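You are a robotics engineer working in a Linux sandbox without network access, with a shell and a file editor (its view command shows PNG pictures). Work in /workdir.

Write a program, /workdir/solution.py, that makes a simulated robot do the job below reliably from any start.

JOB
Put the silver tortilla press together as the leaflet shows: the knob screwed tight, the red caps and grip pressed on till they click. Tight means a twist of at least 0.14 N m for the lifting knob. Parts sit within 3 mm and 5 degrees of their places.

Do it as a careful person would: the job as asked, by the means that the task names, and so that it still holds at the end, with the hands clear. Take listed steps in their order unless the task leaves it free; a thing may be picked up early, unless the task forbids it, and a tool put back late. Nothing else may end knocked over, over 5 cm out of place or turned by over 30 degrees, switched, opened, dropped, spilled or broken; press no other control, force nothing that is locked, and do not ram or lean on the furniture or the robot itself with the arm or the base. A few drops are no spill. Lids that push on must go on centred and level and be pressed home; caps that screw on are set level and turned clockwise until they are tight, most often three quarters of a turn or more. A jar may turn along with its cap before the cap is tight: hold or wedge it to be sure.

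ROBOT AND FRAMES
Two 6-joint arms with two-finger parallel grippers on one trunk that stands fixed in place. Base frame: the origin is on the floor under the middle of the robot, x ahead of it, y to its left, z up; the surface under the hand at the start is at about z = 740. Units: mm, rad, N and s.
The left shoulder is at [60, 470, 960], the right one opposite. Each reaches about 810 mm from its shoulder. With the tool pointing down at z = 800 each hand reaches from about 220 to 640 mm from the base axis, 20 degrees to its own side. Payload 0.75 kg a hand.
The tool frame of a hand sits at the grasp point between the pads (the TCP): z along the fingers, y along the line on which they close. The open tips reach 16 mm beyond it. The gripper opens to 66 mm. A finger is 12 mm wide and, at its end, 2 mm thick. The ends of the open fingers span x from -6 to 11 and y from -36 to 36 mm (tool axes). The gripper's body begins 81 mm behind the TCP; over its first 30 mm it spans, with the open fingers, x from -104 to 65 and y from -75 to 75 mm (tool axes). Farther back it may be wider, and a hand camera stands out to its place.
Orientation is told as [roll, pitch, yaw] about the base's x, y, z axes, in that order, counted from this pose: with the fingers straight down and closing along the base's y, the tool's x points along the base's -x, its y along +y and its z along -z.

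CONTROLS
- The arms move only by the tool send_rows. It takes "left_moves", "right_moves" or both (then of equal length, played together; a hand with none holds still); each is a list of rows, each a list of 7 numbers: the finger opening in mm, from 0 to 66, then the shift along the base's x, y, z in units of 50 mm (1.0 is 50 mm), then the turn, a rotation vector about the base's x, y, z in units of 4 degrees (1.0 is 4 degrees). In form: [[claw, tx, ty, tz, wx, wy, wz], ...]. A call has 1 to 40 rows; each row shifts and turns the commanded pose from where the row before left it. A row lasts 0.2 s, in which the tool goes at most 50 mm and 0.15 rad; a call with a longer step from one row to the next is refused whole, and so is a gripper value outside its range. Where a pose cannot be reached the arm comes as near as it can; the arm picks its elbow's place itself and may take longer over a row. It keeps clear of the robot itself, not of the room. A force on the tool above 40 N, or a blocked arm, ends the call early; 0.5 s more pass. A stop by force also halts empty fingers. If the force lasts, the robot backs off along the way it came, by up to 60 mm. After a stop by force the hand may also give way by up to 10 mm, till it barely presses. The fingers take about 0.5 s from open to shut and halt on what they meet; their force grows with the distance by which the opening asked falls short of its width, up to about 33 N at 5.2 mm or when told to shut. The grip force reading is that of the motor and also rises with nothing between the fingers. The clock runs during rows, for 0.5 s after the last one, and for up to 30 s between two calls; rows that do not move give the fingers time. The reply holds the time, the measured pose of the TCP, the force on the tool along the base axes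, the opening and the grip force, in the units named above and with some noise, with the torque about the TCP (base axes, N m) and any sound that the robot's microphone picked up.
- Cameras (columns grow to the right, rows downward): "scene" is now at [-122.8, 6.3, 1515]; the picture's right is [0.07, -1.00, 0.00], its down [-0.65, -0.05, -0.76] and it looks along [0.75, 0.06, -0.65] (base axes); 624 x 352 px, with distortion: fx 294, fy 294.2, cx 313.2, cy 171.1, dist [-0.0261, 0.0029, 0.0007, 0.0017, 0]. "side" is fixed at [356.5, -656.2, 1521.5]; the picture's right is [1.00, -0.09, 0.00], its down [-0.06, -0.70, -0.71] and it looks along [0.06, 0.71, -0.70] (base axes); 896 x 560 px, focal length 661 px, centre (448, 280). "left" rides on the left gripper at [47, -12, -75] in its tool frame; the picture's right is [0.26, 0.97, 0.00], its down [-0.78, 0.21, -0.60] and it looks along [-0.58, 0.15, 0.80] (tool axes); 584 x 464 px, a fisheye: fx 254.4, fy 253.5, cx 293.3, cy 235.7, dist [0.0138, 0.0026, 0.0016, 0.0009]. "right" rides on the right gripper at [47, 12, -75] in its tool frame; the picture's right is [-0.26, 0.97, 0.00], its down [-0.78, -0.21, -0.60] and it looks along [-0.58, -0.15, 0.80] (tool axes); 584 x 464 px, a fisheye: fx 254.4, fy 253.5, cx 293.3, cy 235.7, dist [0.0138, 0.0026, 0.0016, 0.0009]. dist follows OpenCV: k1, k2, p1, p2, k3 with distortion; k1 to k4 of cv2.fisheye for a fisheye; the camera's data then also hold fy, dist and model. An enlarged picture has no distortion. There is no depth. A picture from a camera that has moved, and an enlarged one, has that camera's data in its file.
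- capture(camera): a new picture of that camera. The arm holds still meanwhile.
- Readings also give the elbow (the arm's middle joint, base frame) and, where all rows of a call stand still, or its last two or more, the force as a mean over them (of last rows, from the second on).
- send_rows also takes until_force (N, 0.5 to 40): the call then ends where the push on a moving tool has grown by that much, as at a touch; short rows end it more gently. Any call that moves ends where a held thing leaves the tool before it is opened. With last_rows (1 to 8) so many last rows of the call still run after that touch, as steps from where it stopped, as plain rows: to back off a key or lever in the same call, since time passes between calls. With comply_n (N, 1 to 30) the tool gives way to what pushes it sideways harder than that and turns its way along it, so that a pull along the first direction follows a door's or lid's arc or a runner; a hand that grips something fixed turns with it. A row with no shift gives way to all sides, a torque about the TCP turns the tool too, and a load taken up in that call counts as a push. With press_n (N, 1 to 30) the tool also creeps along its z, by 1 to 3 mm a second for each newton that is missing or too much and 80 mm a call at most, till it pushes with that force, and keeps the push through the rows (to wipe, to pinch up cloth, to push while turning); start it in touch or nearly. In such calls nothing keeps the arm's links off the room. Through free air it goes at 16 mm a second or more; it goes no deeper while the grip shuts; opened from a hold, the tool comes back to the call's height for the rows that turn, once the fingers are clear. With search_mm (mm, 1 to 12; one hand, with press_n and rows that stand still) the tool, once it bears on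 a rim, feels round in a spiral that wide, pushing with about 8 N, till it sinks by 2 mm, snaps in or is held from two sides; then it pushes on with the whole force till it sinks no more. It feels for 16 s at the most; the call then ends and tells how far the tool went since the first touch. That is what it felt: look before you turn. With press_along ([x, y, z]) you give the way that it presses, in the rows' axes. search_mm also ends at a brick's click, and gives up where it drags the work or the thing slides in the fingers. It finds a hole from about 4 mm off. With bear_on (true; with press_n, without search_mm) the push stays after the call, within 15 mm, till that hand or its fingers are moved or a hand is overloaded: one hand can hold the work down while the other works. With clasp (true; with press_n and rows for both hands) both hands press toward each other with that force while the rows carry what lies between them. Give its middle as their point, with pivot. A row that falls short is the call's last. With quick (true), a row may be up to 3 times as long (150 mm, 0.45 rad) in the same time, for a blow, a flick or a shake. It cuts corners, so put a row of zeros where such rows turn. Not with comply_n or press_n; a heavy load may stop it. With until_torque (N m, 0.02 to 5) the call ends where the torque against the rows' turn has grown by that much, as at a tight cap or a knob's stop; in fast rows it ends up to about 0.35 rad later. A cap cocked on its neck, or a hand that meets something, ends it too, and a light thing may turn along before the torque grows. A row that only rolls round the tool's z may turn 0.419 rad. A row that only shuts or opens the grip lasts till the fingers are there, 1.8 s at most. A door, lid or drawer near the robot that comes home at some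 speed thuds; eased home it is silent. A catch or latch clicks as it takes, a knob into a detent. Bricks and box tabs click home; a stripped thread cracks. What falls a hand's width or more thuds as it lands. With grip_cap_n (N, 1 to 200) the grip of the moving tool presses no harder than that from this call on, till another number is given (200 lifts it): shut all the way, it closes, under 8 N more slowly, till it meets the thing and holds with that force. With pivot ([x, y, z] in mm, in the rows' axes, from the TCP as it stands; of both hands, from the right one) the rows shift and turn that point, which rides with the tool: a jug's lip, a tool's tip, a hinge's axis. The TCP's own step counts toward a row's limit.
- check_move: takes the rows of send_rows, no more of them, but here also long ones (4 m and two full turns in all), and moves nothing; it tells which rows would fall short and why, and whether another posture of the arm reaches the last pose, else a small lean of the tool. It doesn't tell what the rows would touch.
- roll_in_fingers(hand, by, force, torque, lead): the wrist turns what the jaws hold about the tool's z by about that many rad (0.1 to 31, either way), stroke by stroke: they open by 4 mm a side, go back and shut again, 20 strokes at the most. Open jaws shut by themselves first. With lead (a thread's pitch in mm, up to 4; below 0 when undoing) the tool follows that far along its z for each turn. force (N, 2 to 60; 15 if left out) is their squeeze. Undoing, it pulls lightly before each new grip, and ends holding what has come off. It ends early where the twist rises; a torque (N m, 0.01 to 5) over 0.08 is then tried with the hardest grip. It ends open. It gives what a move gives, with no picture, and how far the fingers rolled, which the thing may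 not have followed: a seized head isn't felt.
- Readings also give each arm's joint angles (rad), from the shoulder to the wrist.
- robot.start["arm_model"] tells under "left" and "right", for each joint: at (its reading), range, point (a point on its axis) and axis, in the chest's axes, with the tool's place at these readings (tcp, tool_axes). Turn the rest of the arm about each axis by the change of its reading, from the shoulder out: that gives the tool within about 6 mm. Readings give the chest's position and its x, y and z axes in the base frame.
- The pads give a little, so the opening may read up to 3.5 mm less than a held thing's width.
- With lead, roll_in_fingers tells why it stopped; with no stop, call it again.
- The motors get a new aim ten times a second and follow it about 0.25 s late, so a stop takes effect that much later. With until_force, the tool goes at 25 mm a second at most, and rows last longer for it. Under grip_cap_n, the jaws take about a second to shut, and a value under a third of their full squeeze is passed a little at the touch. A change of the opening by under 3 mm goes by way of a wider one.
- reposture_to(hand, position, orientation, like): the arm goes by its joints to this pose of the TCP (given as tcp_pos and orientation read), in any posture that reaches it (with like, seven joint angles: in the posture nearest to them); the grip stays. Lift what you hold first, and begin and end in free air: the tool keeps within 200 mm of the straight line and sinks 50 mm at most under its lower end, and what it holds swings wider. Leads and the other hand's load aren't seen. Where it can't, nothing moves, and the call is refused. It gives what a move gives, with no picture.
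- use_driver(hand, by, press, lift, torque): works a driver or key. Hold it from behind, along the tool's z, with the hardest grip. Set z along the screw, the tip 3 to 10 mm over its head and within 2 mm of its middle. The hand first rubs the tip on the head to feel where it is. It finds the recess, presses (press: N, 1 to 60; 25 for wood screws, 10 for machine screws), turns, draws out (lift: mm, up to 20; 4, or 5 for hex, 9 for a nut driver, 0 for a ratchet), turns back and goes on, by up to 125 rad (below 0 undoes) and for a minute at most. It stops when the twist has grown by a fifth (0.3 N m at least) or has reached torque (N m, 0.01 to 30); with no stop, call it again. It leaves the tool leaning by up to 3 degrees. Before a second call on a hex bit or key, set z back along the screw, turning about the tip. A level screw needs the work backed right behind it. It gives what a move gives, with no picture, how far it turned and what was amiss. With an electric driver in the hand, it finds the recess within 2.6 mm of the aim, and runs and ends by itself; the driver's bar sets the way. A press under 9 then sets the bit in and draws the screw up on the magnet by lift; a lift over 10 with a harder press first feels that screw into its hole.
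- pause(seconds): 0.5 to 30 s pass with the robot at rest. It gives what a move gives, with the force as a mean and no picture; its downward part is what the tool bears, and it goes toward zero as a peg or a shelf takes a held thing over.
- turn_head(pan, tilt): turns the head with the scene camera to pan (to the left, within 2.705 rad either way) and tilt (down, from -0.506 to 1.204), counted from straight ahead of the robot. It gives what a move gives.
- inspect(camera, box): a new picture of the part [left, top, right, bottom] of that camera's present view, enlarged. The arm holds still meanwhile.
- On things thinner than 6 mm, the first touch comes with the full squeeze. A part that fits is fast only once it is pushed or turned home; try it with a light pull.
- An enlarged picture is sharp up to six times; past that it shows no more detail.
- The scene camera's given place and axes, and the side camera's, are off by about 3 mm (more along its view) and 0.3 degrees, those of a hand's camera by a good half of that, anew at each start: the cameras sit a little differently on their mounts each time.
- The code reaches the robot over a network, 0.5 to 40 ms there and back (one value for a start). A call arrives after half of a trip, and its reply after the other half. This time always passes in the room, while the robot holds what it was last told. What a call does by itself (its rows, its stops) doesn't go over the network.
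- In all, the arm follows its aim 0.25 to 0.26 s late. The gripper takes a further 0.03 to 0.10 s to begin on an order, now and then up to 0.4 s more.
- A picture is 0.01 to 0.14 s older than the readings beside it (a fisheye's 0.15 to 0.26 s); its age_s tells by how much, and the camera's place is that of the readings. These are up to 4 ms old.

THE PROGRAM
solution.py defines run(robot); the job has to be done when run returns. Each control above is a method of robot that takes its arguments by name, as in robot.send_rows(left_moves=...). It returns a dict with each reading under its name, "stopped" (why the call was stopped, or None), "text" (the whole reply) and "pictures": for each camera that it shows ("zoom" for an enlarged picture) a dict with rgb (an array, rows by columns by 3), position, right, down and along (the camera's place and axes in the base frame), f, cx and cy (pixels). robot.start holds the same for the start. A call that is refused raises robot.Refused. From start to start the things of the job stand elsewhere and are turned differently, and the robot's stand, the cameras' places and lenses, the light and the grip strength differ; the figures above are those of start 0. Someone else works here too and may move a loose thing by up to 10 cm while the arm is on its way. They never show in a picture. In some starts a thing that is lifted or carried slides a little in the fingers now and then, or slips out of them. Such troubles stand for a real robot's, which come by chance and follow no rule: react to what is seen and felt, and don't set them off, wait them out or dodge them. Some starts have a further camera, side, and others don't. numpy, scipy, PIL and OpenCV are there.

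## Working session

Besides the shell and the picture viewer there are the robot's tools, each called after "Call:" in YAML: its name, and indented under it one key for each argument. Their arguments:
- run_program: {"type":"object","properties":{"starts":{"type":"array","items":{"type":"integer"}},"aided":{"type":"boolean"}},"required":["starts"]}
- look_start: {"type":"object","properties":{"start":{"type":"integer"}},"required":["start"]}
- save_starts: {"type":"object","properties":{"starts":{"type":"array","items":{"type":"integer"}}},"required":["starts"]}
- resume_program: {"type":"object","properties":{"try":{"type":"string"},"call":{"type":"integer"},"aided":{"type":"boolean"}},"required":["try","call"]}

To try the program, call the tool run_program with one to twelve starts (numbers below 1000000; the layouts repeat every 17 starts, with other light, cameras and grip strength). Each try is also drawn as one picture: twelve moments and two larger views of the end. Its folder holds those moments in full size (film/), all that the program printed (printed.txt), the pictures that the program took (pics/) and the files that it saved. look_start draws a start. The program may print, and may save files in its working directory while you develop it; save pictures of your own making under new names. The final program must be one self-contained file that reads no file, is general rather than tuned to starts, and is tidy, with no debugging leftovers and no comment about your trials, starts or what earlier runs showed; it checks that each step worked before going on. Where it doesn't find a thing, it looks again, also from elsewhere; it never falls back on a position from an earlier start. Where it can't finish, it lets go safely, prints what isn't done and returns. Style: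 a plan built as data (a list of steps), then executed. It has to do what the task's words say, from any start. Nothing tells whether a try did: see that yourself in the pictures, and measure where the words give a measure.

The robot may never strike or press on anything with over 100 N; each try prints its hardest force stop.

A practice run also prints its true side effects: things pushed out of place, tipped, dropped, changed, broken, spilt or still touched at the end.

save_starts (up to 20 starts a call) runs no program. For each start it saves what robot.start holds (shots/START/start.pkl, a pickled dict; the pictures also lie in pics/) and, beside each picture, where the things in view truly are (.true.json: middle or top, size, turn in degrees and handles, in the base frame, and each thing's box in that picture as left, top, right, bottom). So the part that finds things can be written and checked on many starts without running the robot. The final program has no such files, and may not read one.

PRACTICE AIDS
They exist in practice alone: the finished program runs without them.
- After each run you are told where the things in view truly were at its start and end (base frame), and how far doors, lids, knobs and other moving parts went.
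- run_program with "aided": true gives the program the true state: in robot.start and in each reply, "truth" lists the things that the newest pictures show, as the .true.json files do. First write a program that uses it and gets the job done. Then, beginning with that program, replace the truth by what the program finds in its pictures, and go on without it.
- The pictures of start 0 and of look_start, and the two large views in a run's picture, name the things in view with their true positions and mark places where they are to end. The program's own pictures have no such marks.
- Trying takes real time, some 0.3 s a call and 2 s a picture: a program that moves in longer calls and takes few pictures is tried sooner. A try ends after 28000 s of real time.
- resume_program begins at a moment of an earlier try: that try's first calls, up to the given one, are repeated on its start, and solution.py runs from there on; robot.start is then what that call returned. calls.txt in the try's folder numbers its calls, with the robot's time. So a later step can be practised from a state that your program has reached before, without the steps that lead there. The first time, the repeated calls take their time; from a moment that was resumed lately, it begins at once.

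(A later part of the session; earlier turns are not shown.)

Call:
resume_program:
  try: "015_start0"
  call: 81

```text
start 0: the program ran to its end; ended at 118 s after 28 calls; force stops 0; side effects: tp platen is still touched; picture: runs/018_start0/film.png
truly, at the start (base frame, mm): press base middle [558.0, 137.0, 798.0], turned -74.0 degrees; lower press plate middle [668.0, 466.0, 766.0], turned -115.0 degrees; upper press plate middle [588.0, -105.0, 772.0], turned -90.0 degrees; press lever middle [497.0, 376.0, 770.0], turned -180.0 degrees; pivot pin middle [447.0, -240.0, 792.0], turned -90.0 degrees; pivot pin middle [507.0, -240.0, 792.0], turned -90.0 degrees; pin cap middle [356.0, -176.0, 749.0], turned 55.0 degrees; pin cap middle [457.0, -153.0, 761.0], turned -89.0 degrees; lever grip middle [430.0, 387.0, 791.0], turned -92.0 degrees; lifting knob middle [679.0, -291.0, 753.0], turned 86.0 degrees; red salsa jar middle [452.0, -385.0, 776.0], turned -100.0 degrees; green salsa jar middle [472.0, -475.0, 776.0], turned -98.0 degrees; blue parts board middle [572.0, 110.0, 768.0], turned -90.0 degrees
truly, at the end (base frame, mm): press base middle [343.0, 31.0, 793.0], turned -88.0 degrees; lower press plate middle [342.0, 31.0, 786.0], turned 92.0 degrees; upper press plate middle [455.0, -150.0, 773.0], turned -86.0 degrees; press lever middle [497.0, 375.0, 770.0], turned -180.0 degrees; pivot pin middle [447.0, -240.0, 792.0], turned -90.0 degrees; pivot pin middle [507.0, -240.0, 792.0], turned -90.0 degrees; pin cap middle [348.0, -175.0, 749.0], turned 40.0 degrees; pin cap middle [358.0, -195.0, 751.0], turned -61.0 degrees; lever grip middle [430.0, 387.0, 791.0], turned -92.0 degrees; lifting knob middle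 [679.0, -291.0, 753.0], turned 86.0 degrees; red salsa jar middle [452.0, -385.0, 776.0], turned -100.0 degrees; blue parts board middle [572.0, 110.0, 768.0], turned -90.0 degrees; green salsa jar middle [472.0, -475.0, 776.0], turned -98.0 degrees; masa flour box middle [492.0, -580.0, 777.0], turned -7.0 degrees
arm 602 [ 547.1 -115.8  783.5]
 0.05 [ 546. -116.  785.] [-3.  0.] [-1.4  1.2] 
 0.08 [ 546. -115.  785.] [-7.  4.] [-1.5  1.9] 
 0.105 [ 545. -115.  785.] [-7.  4.] [-4.   0.2] 
 0.0 [ 545. -115.  785.] [-9.  9.] [-1.  -0.9] 
 dn [ 544. -115.  783.] [-5.  9.] [ 2.1 -0.2] 
arm 568 [ 512.8 -127.6  783.1]
 0.05 [ 511. -127.  785.] [-5.  0.] [-4.2 -0.5] 
 0.08 [ 513. -124.  799.] [-31.   2.] [-5.  -2.4] 
 0.105 [ 515. -121.  810.] [-51.   0.] [-5.  -2.5] 
 0.0 [ 510. -126.  787.] [-10.   4.] [-2.5 -1.3] 
 dn [ 509. -126.  783.] [-3.  6.] [2.2 1.5] 
arm 533 [ 477.4 -138.   782.9]
 0.05 [ 477. -136.  787.] [-9.  2.] [-4.6 -1.1] 
 0.08 [ 480. -132.  803.] [-40.   2.] [-4.3 -1.1] 
 0.105 [ 482. -129.  815.] [-61.   3.] [-4.8 -1.7] 
 0.0 [ 475. -136.  786.] [-12.  12.] [-2.2 -1.1] 
 dn [ 474. -136.  783.] [-5. 14.] [0.6 1. ] 
arm 504 [ 439.4 -138.9  783. ]
 0.05 [ 442. -139.  790.] [-16.   2.] [-4.5 -1. ] 
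 0.08 [ 446. -139.  804.] [-45.   2.] [-4.2 -1.4] 
 0.105 [ 448. -136.  816.] [-70.   2.] [-4.9 -2. ] 
 0.0 [ 442. -139.  792.] [-21.   5.] [-1. -0.] 
 dn [ 438. -139.  784.] [-5.  9.] [-1.   0.1]
```

```bash
cd /workdir && ls && wc -l src/*.py dev/*.py && cat dev/mk.sh
```

```text
__pycache__
dev
pics
runs
shots
solution.py
src
start0
   99 src/k_arm.py
   76 src/k_cam.py
  123 src/k_fit.py
   64 src/k_geom.py
   58 src/k_grasp.py
  127 src/k_hand.py
   56 src/k_kin.py
   87 src/k_parts.py
   79 src/k_room.py
  156 src/k_solid.py
   22 dev/e1.py
   27 dev/e10.py
   13 dev/e11.py
   23 dev/e2.py
   25 dev/e3.py
   21 dev/e4.py
   15 dev/e5.py
   26 dev/e6.py
   18 dev/e7.py
   17 dev/e8.py
   20 dev/e9.py
   58 dev/h.py
   10 dev/lg.py
   76 dev/lib.py
    9 dev/m1.py
   12 dev/m2.py
   13 dev/m3.py
    9 dev/m4.py
   25 dev/m5.py
   18 dev/m6.py
   53 dev/models.py
   14 dev/mont.py
  128 dev/ops.py
   12 dev/t1.py
   17 dev/t2.py
   24 dev/top.py
 1630 total
#!/bin/bash
cd /workdir && cat src/k_{geom,cam,solid,fit,kin,arm,parts,room,hand,grasp}.py dev/h.py dev/ops.py $1 > solution.py
if [ -n "$2" ]; then python3 -c "
import base64,re,sys
print('import base64\nSTATE=pickle.loads(base64.b64decode(%r))\nNCALL[0]=%s'%(base64.b64encode(open('$2','rb').read()),re.findall(r'(\d+)\.pkl','$2')[0]))" >> solution.py; fi
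python3 -m py_compile solution.py
```

```bash
cd /workdir && cat src/k_geom.py src/k_cam.py src/k_solid.py src/k_fit.py
```

```text
import cv2
import numpy as np
from scipy.spatial import ConvexHull
from scipy.spatial.distance import cdist
from scipy.spatial.transform import Rotation

X, Y, Z = np.eye(3)
DOWN = np.diag([-1.0, 1.0, -1.0])


def vec(*a):
    return np.array(a, float)


def unit(v):
    v = np.asarray(v, float)
    return v / (np.linalg.norm(v, axis=-1, keepdims=True) + 1e-12)


def norm(v):
    return float(np.linalg.norm(v))


def rot(w):
    x, y, z = w
    a = (x * x + y * y + z * z) ** 0.5
    if a < 1e-12:
        return np.eye(3)
    k = np.array([[0, -z, y], [z, 0, -x], [-y, x, 0]]) / a
    return np.eye(3) + np.sin(a) * k + (1 - np.cos(a)) * k @ k


def rotvec(R):
    return Rotation.from_matrix(R).as_rotvec()


def pose(R=None, p=(0, 0, 0)):
    T = np.eye(4)
    if R is not None:
        T[:3, :3] = R
    T[:3, 3] = p
    return T


def inv(T):
    return pose(T[:3, :3].T, -T[:3, :3].T @ T[:3, 3])


def apply(T, p):
    return np.asarray(p, float) @ T[:3, :3].T + T[:3, 3]


def shifted(T, d):
    return pose(T[:3, :3], T[:3, 3] + d)


def tool_frame(z, y):
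    z = unit(z)
    y = unit(y - (y @ z) * z)
    return np.column_stack([np.cross(y, z), y, z])


def wrap(a):
    return (a + np.pi) % (2 * np.pi) - np.pi
class View:
    """A picture with its camera: projects points of the base frame and casts rays."""

    def __init__(self, pic):
        self.rgb = pic['rgb']
        self.height, self.width = self.rgb.shape[:2]
        u, _, vt = np.linalg.svd(np.column_stack([pic['right'], pic['down'], pic['along']]))
        self.T = pose(u @ vt, pic['position'])
        self.f = vec(pic['f'], pic.get('fy', pic['f']))
        self.c = vec(pic['cx'], pic['cy']) - 0.5
        self.model = pic.get('model') if pic.get('dist') is not None else None
        self.dist = np.array(pic['dist'], float) if self.model else None
        self.levels = {}

    def level(self, n, tone='any'):
        """The picture halved n times, as colours with the dark tones spread or as the strength of one tone."""
        if (n, tone) not in self.levels:
            if n:
                image = cv2.pyrDown(self.level(n - 1, tone))
            elif tone == 'red':
                c = self.level(0)
                image = 1.5 * np.clip(c[..., 0] - np.maximum(c[..., 1], c[..., 2]), 0, 90)
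            elif tone == 'dark':
                image = -1.5 * self.level(0).max(-1)
            else:
                image = 16 * np.sqrt(cv2.GaussianBlur(self.rgb.astype(np.float32), (0, 0), 0.8) + 8)
            self.levels[n, tone] = image
        return self.levels[n, tone]

    def pixels(self, q):
        """Pixels of points given in the camera's frame."""
        if self.model == 'fisheye':
            r = np.hypot(q[..., 0], q[..., 1]) + 1e-9
            t = np.arctan2(r, q[..., 2])
            k, t2 = self.dist, t * t
            xy = q[..., :2] * (t * (1 + t2 * (k[0] + t2 * (k[1] + t2 * (k[2] + t2 * k[3])))) / r)[..., None]
        else:
            xy = q[..., :2] / np.maximum(q[..., 2:], 1e-3)
            if self.model:
                k1, k2, p1, p2, k3 = self.dist
                x, y = xy[..., 0], xy[..., 1]
                r2 = np.minimum(x * x + y * y, 4.0)
                g = 1 + r2 * (k1 + r2 * (k2 + r2 * k3))
                xy = np.stack([x * g + 2 * p1 * x * y + p2 * (r2 + 2 * x * x),
                               y * g + p1 * (r2 + 2 * y * y) + 2 * p2 * x * y], -1)
        return xy * self.f + self.c

    def project(self, p):
        return self.pixels(apply(inv(self.T), p))

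    def rays(self, uv):
        xy = (np.asarray(uv, float) - self.c) / self.f
        if self.model == 'fisheye':
            td = np.linalg.norm(xy, axis=-1, keepdims=True) + 1e-9
            k, t = self.dist, td
            for _ in range(6):
                t2 = t * t
                t = td / (1 + t2 * (k[0] + t2 * (k[1] + t2 * (k[2] + t2 * k[3]))))
            q = np.concatenate([xy / td * np.sin(t), np.cos(t)], -1)
        else:
            q = np.concatenate([xy, np.ones(xy.shape[:-1] + (1,))], -1)
            for _ in range(6 if self.model else 0):
                q[..., :2] += xy - (self.pixels(q) - self.c) / self.f
        return unit(q) @ self.T[:3, :3].T

    def on_level(self, uv, z):
        d = self.rays(uv)
        return self.T[:3, 3] + d * ((z - self.T[2, 3]) / d[..., 2])[..., None]

    def inside(self, uv, margin=0):
        lit = self.model != 'fisheye' or np.linalg.norm(uv - self.c, axis=-1) < self.width / 2 - 6 - margin
        return lit & (uv >= margin).all(-1) & (uv <= vec(self.width, self.height) - 1 - margin).all(-1)

    def sample(self, image, uv):
        uv = uv.astype(np.float32)
        return cv2.remap(image, uv[..., 0], uv[..., 1], cv2.INTER_LINEAR, borderMode=cv2.BORDER_REPLICATE)
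def across(a):
    u = unit(np.cross(a, X if abs(a[0]) < 0.8 else Y))
    return u, np.cross(a, u)


class Solid:
    """A part as a union of convex hulls and turned pieces, with the edges that a camera sees of it."""

    def __init__(self, step, tone='any'):
        self.step, self.tone = step, tone
        self.hulls, self.rods, self.cones, self.rows = [], [], [], []

    def _edge(self, p, t, n1, n2, fillet, inner):
        """inner: weight of the edge where it is not on the outline."""
        tail = np.tile([fillet, inner], (len(p), 1))
        self.rows.append(np.hstack([p] + [np.broadcast_to(a, p.shape) for a in (t, n1, n2)] + [tail]))

    def hull(self, points, fillet=0.0, inner=1.0):
        h = ConvexHull(points)
        eq = h.equations
        self.hulls.append(eq[np.sort(np.unique(eq.round(3) + 0.0, axis=0, return_index=True)[1])])
        seen = {}
        for i, around in enumerate(h.neighbors):
            for j in around:
                if eq[i, :3] @ eq[j, :3] < 0.995:
                    pair = sorted((eq[i, :3], eq[j, :3]), key=lambda n: n @ (1.0, 0.37, 0.11))
                    seen[tuple(sorted(set(h.simplices[i]) & set(h.simplices[j])))] = pair
        for (a, b), (n1, n2) in sorted(seen.items()):
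            a, b = h.points[a], h.points[b]
            n = int(norm(b - a) / self.step + 0.63)
            if n:
                self._edge(a + np.outer((np.arange(n) + 0.5) / n, b - a), unit(b - a), n1, n2, fillet, inner)
        return self

    def box(self, xs, ys, zs, fillet=0.0, inner=1.0, T=np.eye(4)):
        return self.hull(apply(T, [(x, y, z) for x in xs for y in ys for z in zs]), fillet, inner)

    def prism(self, xs, outline, fillet=0.0, inner=1.0, T=np.eye(4)):
        return self.hull(apply(T, [(x, y, z) for x in xs for y, z in outline]), fillet, inner)

    def _circle(self, axis, r):
        u, v = across(axis)
        n = max(14, int(2 * np.pi * r / self.step + 0.37))
        a = (np.arange(n)[:, None] + 0.31) * 2 * np.pi / n
        return np.cos(a) * u + np.sin(a) * v, np.cos(a) * v - np.sin(a) * u

    def turned(self, origin, axis, profile):
        """profile: (height, radius, fillet, inner) of each corner, in rising height."""
        origin = np.array(origin, float)
        line = [(profile[0][0], 0.0)] + [c[:2] for c in profile] + [(profile[-1][0], 0.0)]
        normals = [unit([a[1] - b[1], b[0] - a[0]]) for a, b in zip(line, line[1:])]
        for i, (h, r, fillet, inner) in enumerate(profile):
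            out, along = self._circle(axis, r)
            n1, n2 = (n[0] * axis + n[1] * out for n in normals[i:i + 2])
            self._edge(origin + h * axis + r * out, along, n1, n2, fillet, inner)
        for a, b in zip(profile, profile[1:]):
            if b[0] > a[0]:
                self.rods.append([*origin, *axis, a[0], b[0], min(a[1], b[1]) - 0.25 * max(a[2], b[2])])
                self.cones.append((origin, axis, a, b))
        return self

    def rod(self, origin, axis, heights, r, fillet=0.0, inner=1.0):
        return self.turned(origin, axis, [(h, r, fillet, inner) for h in heights])

    def ring(self, centre, normal, r, inner=1.0):
        """A circle drawn on a face, such as the mouth of a hole."""
        out, along = self._circle(normal, r)
        self._edge(centre + r * out, along, normal, normal, 0.0, inner)
        return self

    def done(self):
        """Packs the pieces and drops the edges that are buried or lie flush in the union."""
        most = max([len(h) for h in self.hulls] + [1])
        self.planes = np.array([np.vstack([h] + [h[:1]] * (most - len(h))) for h in self.hulls]).reshape(-1, most, 4)
        self.rods = np.array(self.rods).reshape(-1, 9)
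        self.every = rows = np.vstack(self.rows)
        p, t, n1, n2 = (rows[:, i:i + 3] for i in (0, 3, 6, 9))
        mark = (n1 * n2).sum(1) > 0.9999
        probes = [p + 0.4 * n + 1.2 * np.cross(n, t) * np.sign((np.cross(n, t) * m).sum(1))[:, None]
                  for n, m in ((n1, n2), (n2, n1))]
        flush = np.any([self.depth(q - 0.8 * n) > 0 for q, n in zip(probes, (n1, n2))], 0)
        buried = self.depth(p + 0.5 * unit(n1 + n2)) > 0
        self.keep = ~buried & (mark | ~flush)
        self.edges = rows[self.keep]
        self.low, self.high = p.min(0), p.max(0)
        self.centre = (self.low + self.high) / 2
        self.radius = np.linalg.norm(p - self.centre, axis=1).max()
        return self

    def _radial(self, p):
        d = p[:, None] - self.rods[:, :3]
        h = (d * self.rods[:, 3:6]).sum(-1)
        return h, d - h[..., None] * self.rods[:, 3:6]

    def depth(self, p):
        """How deep the points lie in the part; outside, minus about their distance from it."""
        inside = [-(np.einsum('hkc,nc->nhk', self.planes[..., :3], p) + self.planes[..., 3]).max(-1)]
        h, out = self._radial(p)
        inside.append(np.minimum(np.minimum(h - self.rods[:, 6], self.rods[:, 7] - h),
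                                 self.rods[:, 8] - np.linalg.norm(out, axis=-1)))
        return np.hstack(inside).max(1)

    def hides(self, p, eye, shrink=0.45):
        """Whether the part lies between each point and the eye."""
        hidden = np.zeros(len(p), bool)
        if len(self.planes):
            flat = self.planes.reshape(-1, 4)
            a = (p @ flat[:, :3].T + flat[:, 3] + shrink).reshape(len(p), *self.planes.shape[:2])
            b = self.planes[..., :3] @ eye + self.planes[..., 3] + shrink
            t = a / (a - b + 1e-9)
            enter = np.where(a > 0, np.where(b > 0, 2.0, t), 0.0).max(-1)
            leave = np.where((a <= 0) & (b > 0), t, 1.0).min(-1)
            hidden |= (enter < leave).any(1)
        if len(self.rods):
            h, out = self._radial(p)
            h1, out1 = self._radial(eye[None])
            d = out1 - out
            a, b = (d * d).sum(-1) + 1e-9, (d * out).sum(-1)
            root = b * b - a * ((out * out).sum(-1) - (self.rods[:, 8] - shrink) ** 2)
            span = np.sqrt(np.maximum(root, 0))
            t0, t1 = ((self.rods[:, k] + s - h) / (h1 - h + 1e-9) for k, s in ((6, shrink), (7, -shrink)))
            enter = np.maximum(np.maximum((-b - span) / a, np.minimum(t0, t1)), 0)
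            leave = np.minimum(np.minimum((-b + span) / a, np.maximum(t0, t1)), 1)
            hidden |= (enter < leave).any(1)
        return hidden

    def outline(self, eye):
        """Edge points as seen from the eye, with tangents, weights and, on the outline, outward normals."""
        e = self.edges
        p, t, n1, n2, fillet = e[:, :3], e[:, 3:6], e[:, 6:9], e[:, 9:12], e[:, 12:13]
        look = unit(eye - p)
        f1, f2 = (n1 * look).sum(1), (n2 * look).sum(1)
        rim = (f1 * f2 < 0)[:, None]
        side = unit(np.cross(t, look))
        side *= np.sign((side * (n1 + n2)).sum(1))[:, None]
        core = p - fillet * (n1 + n2) / (1.0 + (n1 * n2).sum(1))[:, None]
        found = [np.hstack([core + fillet * np.where(rim, side, unit(n1 + n2)), t, side * rim,
                            np.where(rim, 1.0, e[:, 13:]) * (np.maximum(f1, f2) > 0.08)[:, None]])]
        for origin, axis, a, b in self.cones:
            n = int((b[0] - a[0] - a[2] - b[2]) / self.step + 0.63)
            if n < 1:
                continue
            d = eye - origin
            flat = d - (d @ axis) * axis
            slope = (b[1] - a[1]) / (b[0] - a[0])
            c = (a[1] + slope * (d @ axis - a[0])) / (norm(flat) + 1e-9)
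            h = a[0] + a[2] + (np.arange(n)[:, None] + 0.5) / n * (b[0] - a[0] - a[2] - b[2])
            u = unit(flat)
            w = vec(axis[1] * u[2] - axis[2] * u[1], axis[2] * u[0] - axis[0] * u[2], axis[0] * u[1] - axis[1] * u[0])
            for sign in (1, -1):
                out = c * u + sign * np.sqrt(max(1 - c * c, 0)) * w
                row = np.empty((n, 10))
                row[:, :3] = origin + h * axis + (a[1] + slope * (h - a[0])) * out
                row[:, 3:] = [*unit(axis + slope * out), *unit(out - slope * axis), abs(c) < 0.97]
                found.append(row)
        return np.vstack(found)
class Frame:
    """A pose in its parent's frame, which a fit may change within a spread (mm and rad, its own axes)."""

    def __init__(self, T, spread=None, parent=None, solid=None):
        self.T, self.start, self.parent, self.solid = T.copy(), T.copy(), parent, solid
        self.spread = None if spread is None else np.repeat(spread, 6 // len(spread)).astype(float)
        self.score = self.count = 0.0

    @property
    def world(self):
        return self.T if self.parent is None else self.parent.world @ self.T

    def loose(self):
        above = [] if self.parent is None else self.parent.loose()
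        return above + ([] if self.spread is None else [self])

    def moved(self):
        d = inv(self.start) @ self.T
        return np.r_[d[:3, 3], rotvec(d[:3, :3])]


def visible_edges(view, camera, body, blockers):
    """The body's edge points that the view shows: (points, tangents, outward normals, weights) in the camera."""
    eye = camera.world[:3, 3]
    T = body.world
    e = body.solid.outline(apply(inv(T), eye))
    M = inv(camera.world) @ T
    q = apply(M, e[:, :3])
    e = e[(e[:, 9] > 0) & (q[:, 2] > 8) & view.inside(view.pixels(q), 4)]
    if body.solid.tone != 'any':
        e = e[np.abs(e[:, 6:9]).sum(1) + (e[:, 9] > 0.99) > 0]
    for other in [body] + [b for b in blockers if b is not body]:
        back = inv(other.world)
        if len(e):
            e = e[~other.solid.hides(apply(back @ T, e[:, :3]), apply(back, eye))]
    return apply(M, e[:, :3]), e[:, 3:6] @ M[:3, :3].T, e[:, 6:9] @ M[:3, :3].T, e[:, 9]


class Match:
    """Picture edges found across the edges of one body in one view."""

    def __init__(self, view, camera, body, blockers, reach):
        self.view, self.camera, self.body = view, camera, body
        q, t, out, self.weight = visible_edges(view, camera, body, blockers)
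        self.local = apply(inv(body.world) @ camera.world, q)
        if not len(q):
            return
        self.uv = view.pixels(q)
        along = unit(view.pixels(q + 0.2 * t) - self.uv)
        self.normal = along[:, ::-1] * (1, -1)
        facing = np.sign(((view.pixels(q + 0.2 * out) - self.uv) * self.normal).sum(1))
        self.scale = view.f[0] / np.median(np.linalg.norm(q, axis=1))
        step = max(0.6, reach * self.scale / 9)
        level = int(np.clip(np.log2(step) + 0.3, 0, 3))
        s = np.arange(-24, 25) * step
        image = view.level(level, body.solid.tone)
        centre = self.uv[:, None] + s[:, None] * self.normal[:, None]
        gap = max(1.5, step) * along[:, None]
        lanes = [view.sample(image, (centre + k * gap) / 2 ** level).reshape(len(q), len(s), -1) for k in (-1, 0, 1)]
        mean = sum(lanes) / 3
        slope = (mean[:, 2:] - mean[:, :-2]) / (2 * step / 2 ** level)
        g = np.linalg.norm(slope, axis=-1)
        crossing = np.linalg.norm(lanes[2] - lanes[0], axis=-1)[:, 1:-1] / (2 * max(1.5, step) / 2 ** level)
        clean = np.maximum(g - 1.2 * crossing, 0)
        if body.solid.tone != 'any':
            clean *= slope[..., 0] * facing[:, None] <= 0
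        lo, mid, hi = g[:, :-2], g[:, 1:-1], g[:, 2:]
        peak = (mid > lo) & (mid >= hi)
        clean = clean[:, 1:-1] ** 2
        self.strength = peak * clean / (clean + 16.0)
        self.offset = s[2:-2] + step * np.clip(0.5 * (lo - hi) / np.minimum(lo - 2 * mid + hi, -1e-6), -0.5, 0.5)
        best = np.argsort(-self.strength, axis=1)[:, :10]
        self.strength, self.offset = (np.take_along_axis(a, best, 1) for a in (self.strength, self.offset))

    def pull(self, reach):
        """For each point, the pixels to its likely edge and the trust in them."""
        q = apply(inv(self.camera.world) @ self.body.world, self.local)
        uv = self.view.pixels(q)
        gap = self.offset - ((uv - self.uv) * self.normal).sum(1)[:, None]
        sigma = max(reach * self.scale, 0.9)
        a = self.strength * np.exp(-0.5 * (gap / sigma) ** 2)
        total = a.sum(1) + 1e-9
        slope = np.stack([((self.view.pixels(q + 0.05 * e) - uv) * self.normal).sum(1) / 0.05 for e in (X, Y, Z)], 1)
        return (a * gap).sum(1) / total, self.weight * total / (total + 0.25), slope, sigma, a.max(1)

    def rows(self, slope, frames):
        p = apply(self.body.world, self.local)
        slope = slope @ self.camera.world[:3, :3].T
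        J = np.zeros((len(p), 6 * len(frames)))
        for sign, chain in ((1, self.body.loose()), (-1, self.camera.loose())):
            for f in chain:
                T, i = f.world, 6 * frames.index(f)
                s = slope @ T[:3, :3]
                J[:, i:i + 6] += sign * np.hstack([s, np.cross(apply(inv(T), p), s)])
        return J


def fit(shots, bodies, blockers=(), reach=6.0, finest=0.25):
    """Moves the loose frames till the bodies' edges lie on those of the (view, camera) shots; scores each body."""
    blockers = list(bodies) + list(blockers)
    frames = list(dict.fromkeys(f for x in list(bodies) + [c for _, c in shots] for f in x.loose()))
    prior = np.concatenate([np.maximum(f.spread, 1e-5) for f in frames] + [[]]) ** -2.0
    while True:
        matches = [m for m in (Match(v, c, b, blockers, reach) for v, c in shots for b in bodies) if len(m.local)]
        for _ in range(4 if frames else 0):
            H = np.diag(prior)
            g = -prior * np.concatenate([f.moved() for f in frames])
            for m in matches:
                gap, trust, slope, sigma, _ = m.pull(reach)
                J = m.rows(slope, frames)
                w = trust / (2.0 * sigma) ** 2
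                H += (J.T * w) @ J
                g += (J.T * w) @ gap
            for f, d in zip(frames, 1.3 * np.linalg.solve(H, g).reshape(-1, 6)):
                f.T = f.T @ pose(rot(d[3:]), d[:3])
        if reach <= finest:
            break
        reach = max(reach * 0.55, finest)
    for b in bodies:
        mine = [m for m in matches if m.body is b]
        b.count = sum(m.weight.sum() for m in mine)
        b.score = sum(m.weight @ m.pull(1.3 * reach)[4] for m in mine) / (b.count + 3)
    return matches
```

```bash
cd /workdir && cat src/k_kin.py src/k_arm.py src/k_parts.py
```

```text
UPPER_ARM, FOREARM, HAND, ELBOW_BEND = 305.94, 300.0, 199.7, 0.1974
LIMITS = np.array([[-3.05, 3.05], [-1.81, 1.22], [0.2, 3.10], [-3.05, 3.05], [-1.83, 2.19], [-3.05, 3.05]])


class Chain:
    """Kinematics of one arm; q holds waist, shoulder, elbow, forearm roll, wrist pitch and wrist roll."""

    def __init__(self, side):
        self.sign = 1 if side == 'right' else -1
        self.shoulder = vec(60, -470 * self.sign, 960)

    def links(self, q):
        """Elbow, wrist, forearm axes and tool pose."""
        waist = rot(Z * self.sign * q[0])
        elbow = self.shoulder + waist @ rot(Y * (q[1] + ELBOW_BEND)) @ Z * UPPER_ARM
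        fore = waist @ rot(Y * (q[1] + q[2]))
        wrist = elbow + fore[:, 2] * FOREARM
        R = fore @ rot(Z * self.sign * q[3]) @ rot(Y * q[4]) @ rot(Z * self.sign * q[5])
        return elbow, wrist, fore, pose(R, wrist + R[:, 2] * HAND)

    def forward(self, q):
        return self.links(q)[3]

    def jacobian(self, q):
        elbow, wrist, fore, T = self.links(q)
        bend = fore @ rot(Z * self.sign * q[3]) @ Y
        axes = np.array([Z * self.sign, fore[:, 1], fore[:, 1], fore[:, 2] * self.sign, bend, T[:3, 2] * self.sign])
        points = np.array([self.shoulder, self.shoulder, elbow, wrist, wrist, wrist])
        return np.vstack([np.cross(axes, T[:3, 3] - points).T, axes.T])

    def stretch(self, T):
        return norm(T[:3, 3] - HAND * T[:3, 2] - self.shoulder)

    def solve(self, T, margin=0.0):
        """The postures that reach the pose, the joints that far within their limits."""
        w = T[:3, 3] - HAND * T[:3, 2] - self.shoulder
        d = norm(w)
        if not 120 < d < UPPER_ARM + FOREARM - 0.5:
            return []
        heading = np.arctan2(w[1], w[0])
        upper = np.arccos(w[2] / d) - np.arccos((UPPER_ARM ** 2 + d * d - FOREARM ** 2) / (2 * UPPER_ARM * d))
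        fore = upper + np.arccos((d * d - UPPER_ARM ** 2 - FOREARM ** 2) / (2 * UPPER_ARM * FOREARM))
        M = (rot(Z * heading) @ rot(Y * fore)).T @ T[:3, :3]
        found = []
        for s in (1, -1):
            q = vec(self.sign * heading, upper - ELBOW_BEND, fore - upper + ELBOW_BEND,
                    self.sign * np.arctan2(s * M[1, 2], s * M[0, 2]), s * np.arccos(np.clip(M[2, 2], -1, 1)),
                    self.sign * np.arctan2(s * M[2, 1], -s * M[2, 0]))
            if (q > LIMITS[:, 0] + margin).all() and (q < LIMITS[:, 1] - margin).all():
                found.append(q)
        return found

    def near(self, T, q, margin=0.0):
        """The posture for the pose that lies next to q, or None."""
        found = [p for p in self.solve(T, margin) if np.abs(p - q)[3:].max() < 1.5]
        return min(found, key=lambda p: norm(p - q)) if found else None
class Arm:
    """One arm: keeps the commanded pose, and leads each joint by its friction so that the tool lands where asked."""

    def __init__(self, robot, side, reply):
        self.robot, self.side, self.chain = robot, side, Chain(side)
        self.band = vec(2.5, 18.5, 5.5, 1.5, 2, 1) * 1e-3
        self.claw = 66.0
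        self.heading = np.zeros(6)
        self.read(reply)
        self.aim = self.q.copy()

    def read(self, reply):
        s = self.side
        self.reply = reply
        self.T = pose(Rotation.from_euler('xyz', reply[s + '_orientation']).as_matrix() @ DOWN, reply[s + '_tcp_pos'])
        self.q = np.delete(reply[s + '_joint angles'], 2)
        self.force = np.array(reply[s + '_contact_force'])
        self.torque = np.array(reply[s + '_wrist_torque'])
        self.width = reply[s + '_gripper_width']

    def rows(self, aims):
        rows, T = [], self.chain.forward(self.aim)
        for q in aims:
            N = self.chain.forward(q)
            d, w = N[:3, 3] - T[:3, 3], rotvec(N[:3, :3] @ T[:3, :3].T)
            n = int(max(1, np.ceil(norm(d) / 49), np.ceil(norm(w) / 0.147)))
            rows += [[float(self.claw), *(d / n / 50).tolist(), *(np.degrees(w) / n / 4).tolist()]] * n
            T = N
        return rows

    def send(self, rows, **options):
        reply = self.robot.send_rows(**{self.side + '_moves': rows}, **options)
        self.read(reply)
        log('send', self.side, len(rows), options, reply)
        return reply

    def follow(self, path, still=0, touching=False, **options):
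        """Plays a path of postures, one a row; tells whether it ran to its end."""
        before, turned_at, heading, aims = self.q.copy(), self.q.copy(), self.heading.copy(), []
        q, last = self.q, self.aim
        for p in path:
            moves = np.abs(p - q) > 0.9e-3
            turned_at = np.where(moves & (np.sign(p - q) != heading), q, turned_at)
            heading = np.where(moves, np.sign(p - q), heading)
            last = np.where(moves, p + self.band * heading, last)
            q = np.where(moves, p, q)
            aims.append(last)
        rows = self.rows(aims + aims[-1:] * still)
        for i in range(0, len(rows), 40):
            reply = self.send(rows[i:i + 40], **options)
            if reply['stopped'] or 'out of reach' in reply['text']:
                print('SHORT', reply['stopped'], [x for x in reply['text'].split('\n') if 'reach' in x])
                self.aim, self.heading = self.q.copy(), np.zeros(6)
                return False
        if touching:
            self.aim, self.heading = last, heading
            return True
        moved = (self.q - turned_at) * heading > 2.2e-3
        log('follow', self.side, before, path[-1], self.q, self.aim, last, self.heading, heading, moved, self.band.copy())
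        self.aim = np.where(moved, self.q + self.band * heading, np.clip(last, self.q - self.band, self.q + self.band))
        self.heading = np.where(moved | (heading == self.heading), heading, 0)
        return True

    def line(self, T, step=30.0, turn=0.12, start=None):
        """Postures along the straight way to a pose, or None where the arm cannot follow it."""
        q = self.q if start is None else start
        A = self.chain.forward(q)
        d, w = T[:3, 3] - A[:3, 3], rotvec(T[:3, :3] @ A[:3, :3].T)
        n, path = int(max(1, np.ceil(norm(d) / step), np.ceil(norm(w) / turn))), []
        for k in range(1, n + 1):
            q = self.chain.near(pose(rot(w * k / n) @ A[:3, :3], A[:3, 3] + d * k / n), q)
            if q is None:
                return None
            path.append(q)
        return path

    def sweep(self, postures, step=42.0, turn=0.135):
        """Postures along the way by the joints through the given ones, eased at both ends."""
        knots = [self.q] + list(postures)
        fine = np.vstack([self.q] + [np.linspace(a, b, 13)[1:] for a, b in zip(knots, knots[1:])])
        poses = [self.chain.forward(q) for q in fine]
        cost = [max(norm(b[:3, 3] - a[:3, 3]) / step, norm(rotvec(b[:3, :3] @ a[:3, :3].T)) / turn,
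                    np.abs(p - q).max() / 0.25, 1e-6) for a, b, p, q in zip(poses, poses[1:], fine, fine[1:])]
        s = np.r_[0, np.cumsum(cost)]
        speed = np.r_[0.45, np.ones(max(0, int(np.ceil(s[-1] - 0.9)))), 0.45]
        at = np.cumsum(speed) / speed.sum() * s[-1]
        return list(np.column_stack([np.interp(at, s, fine[:, j]) for j in range(6)]))

    def settle(self, q, within=1.0, tries=3):
        """Corrects the posture till the tool is read within so many mm of its place."""
        for _ in range(tries):
            e = self.chain.jacobian(q) @ (q - self.q)
            if norm(e[:3]) < within and norm(e[3:]) < 0.012 * within:
                break
            self.follow([q])

    def grip(self, claw, wait=1, **options):
        self.claw = claw
        return self.send([[float(claw), 0, 0, 0, 0, 0, 0]] * wait, **options)
TABLE, BOARD_TOP = 740.0, 752.0
FORK, HINGE_Z, PIVOT_Z, DISC_Z = 110.0, 44.0, 80.0, 26.0
STUD = vec(-47.1, -35.1, 11.2)


def turn(degrees):
    return pose(rot(Z * np.radians(degrees)))


def base_solid():
    """Origin under the middle of the disc; the low fork lies along +y, the tall one along -y."""
    s = Solid(3.0).rod((0, 0, 0), Z, (16.5, DISC_Z), 86, 0.3)
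    for end, height, gap in ((1, HINGE_Z, 16.3), (-1, PIVOT_Z, 8.3)):
        ear = (end * (FORK - 13), end * (FORK + 13))
        s.box((-24.2, 24.2), (end * 70, end * (FORK - 11)), (12, 24), 1.1, 0.3)
        s.box((-24.2, 24.2), ear, (12, height - 11), 1.1, 0.5)
        for k in (-1, 1):
            s.box((k * gap, k * 24.2), ear, (height - 14, height), 1.1, 0.5)
            s.rod((0, end * FORK, height), X, sorted((k * gap, k * 24.2)), 13, 1.1, 0.6)
            s.ring(vec(k * 24.2, end * FORK, height), k * X, 5.8).ring(vec(k * gap, end * FORK, height), -k * X, 5.8)
            lug = [(80.6, 25), (80.6, 27.7), (83.6, 30.7), (85.6, 30.7), (85.6, 25)]
            s.prism((-12, 12), lug, 0.3, 0.4, turn(90 - 90 * end + 50 * k))
            s.turned((k * 56, end * 56, 0), Z, [(0, 9, 0.3, 1), (3, 9, 0, 1), (16.5, 8, 0, 0)])
    return s.done()


def lower_solid():
    """Origin under the middle of the disc; the tabs stand on the x axis."""
    s = Solid(3.0).rod((0, 0, 0), Z, (0, 5), 80, 0.4, 0.6)
    for k in (-1, 1):
        s.box((k * 70, k * 103.1), (-14, 14), (0, 5), 0.5, 0.4)
        s.box((k * 91, k * 103.1), (-14, 14), (4, 27.7), 2.4, 0.4)
    return s.done()


def upper_solid():
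    """Origin under the middle of the disc; the rib runs along y to the knuckle."""
    s = Solid(3.0).turned((0, 0, 0), Z, [(0, 80, 0.8, 0.5), (6.6, 80, 2.3, 0.4)])
    s.prism((-5.8, 5.8), [(-74.1, 5.6), (-74.1, 30), (-65.5, 40), (35, 40), (71.7, 14), (71.7, 5.6)], 1, 0.6)
    s.box((-16.1, 16.1), (71, 105.4), (4.7, 15.2), 1.2, 0.5).rod((0, 110.4, 11.7), X, (-16, 16), 10.9, 0.5, 0.7)
    for k in (-1, 1):
        s.ring(vec(k * 16, 110.4, 11.7), k * X, 5.8)
    s.rod(STUD * (1, 1, 0), Z, (5.6, STUD[2]), 11, 0.2, 1)
    return s.turned(STUD, Z, [(-1, 3, 0, 0), (10.9, 3, 0, 0.5), (11.9, 2, 0, 0.5)]).done()


def lever_solid():
    """Origin in the eye, whose hole runs along x; the bar runs along y to the tang."""
    s = Solid(2.5).rod((0, 0, 0), X, (-8, 8), 10.9, 0.5, 0.7).box((-6.9, 6.9), (7, 164.5), (-6.9, 6.9), 1.0, 0.5)
    for k in (-1, 1):
        s.ring(vec(k * 8, 0, 0), k * X, 5.8)
    return s.turned((0, 0, 0), Y, [(163.5, 5.5, 0, 0), (198.5, 5.5, 0, 0.5), (200, 4, 0, 0.5)]).done()


def pin_solid():
    """This and the other round parts have their origin at the end that goes on first, and z towards the other end."""
    s = Solid(1.6).turned((0, 0, 0), Z, [(0, 2.8, 0, 0.3), (1.5, 4, 0, 0.3), (61, 4, 0, 0)])
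    return s.rod((0, 0, 0), Z, (60, 80), 10.9, 0.6, 0.2).done()


def cap_solid():
    return Solid(1.6, 'red').turned((0, 0, 0), Z, [(0, 10.9, 0.8, 0), (18, 10.9, 1.75, 0)]).done()


def grip_solid():
    return Solid(2.0, 'red').turned((0, 0, 0), Z, [(0, 11.75, 0.8, 0), (78, 12.25, 6, 0)]).done()


def knob_solid():
    s = Solid(1.6, 'dark').rod((0, 0, 0), Z, (0, 16), 9, 0.5, 0)
    return s.turned((0, 0, 0), Z, [(15, 14.8, 1, 0), (27, 14.8, 2.7, 0)]).done()


def finger_solid(k):
    """The space that one finger of the shut hand hides, in the tool's frame."""
    corners = ((-6.5, 19, 4), (8, 19, 4), (-31, -50, 21), (27, -45, 21))
    s = Solid(20.0).hull([(x, k * ((17 - z) * 0.085 + y), z) for x, z, thick in corners for y in (-1.2, thick)])
    return s.box((-36, 30), (k * 4, k * 32), (-75, -48)).done()


def palm_solid():
    s = Solid(50.0).box((-26, 34), (-77, 77), (-104, -79)).box((-112, -20), (-25, 25), (-148, -97))
    return s.rod((0, 0, 0), Z, (-235, -100), 38).done()


def block(xs, ys, zs):
    return Solid(300.0).box(xs, ys, zs).done()
```

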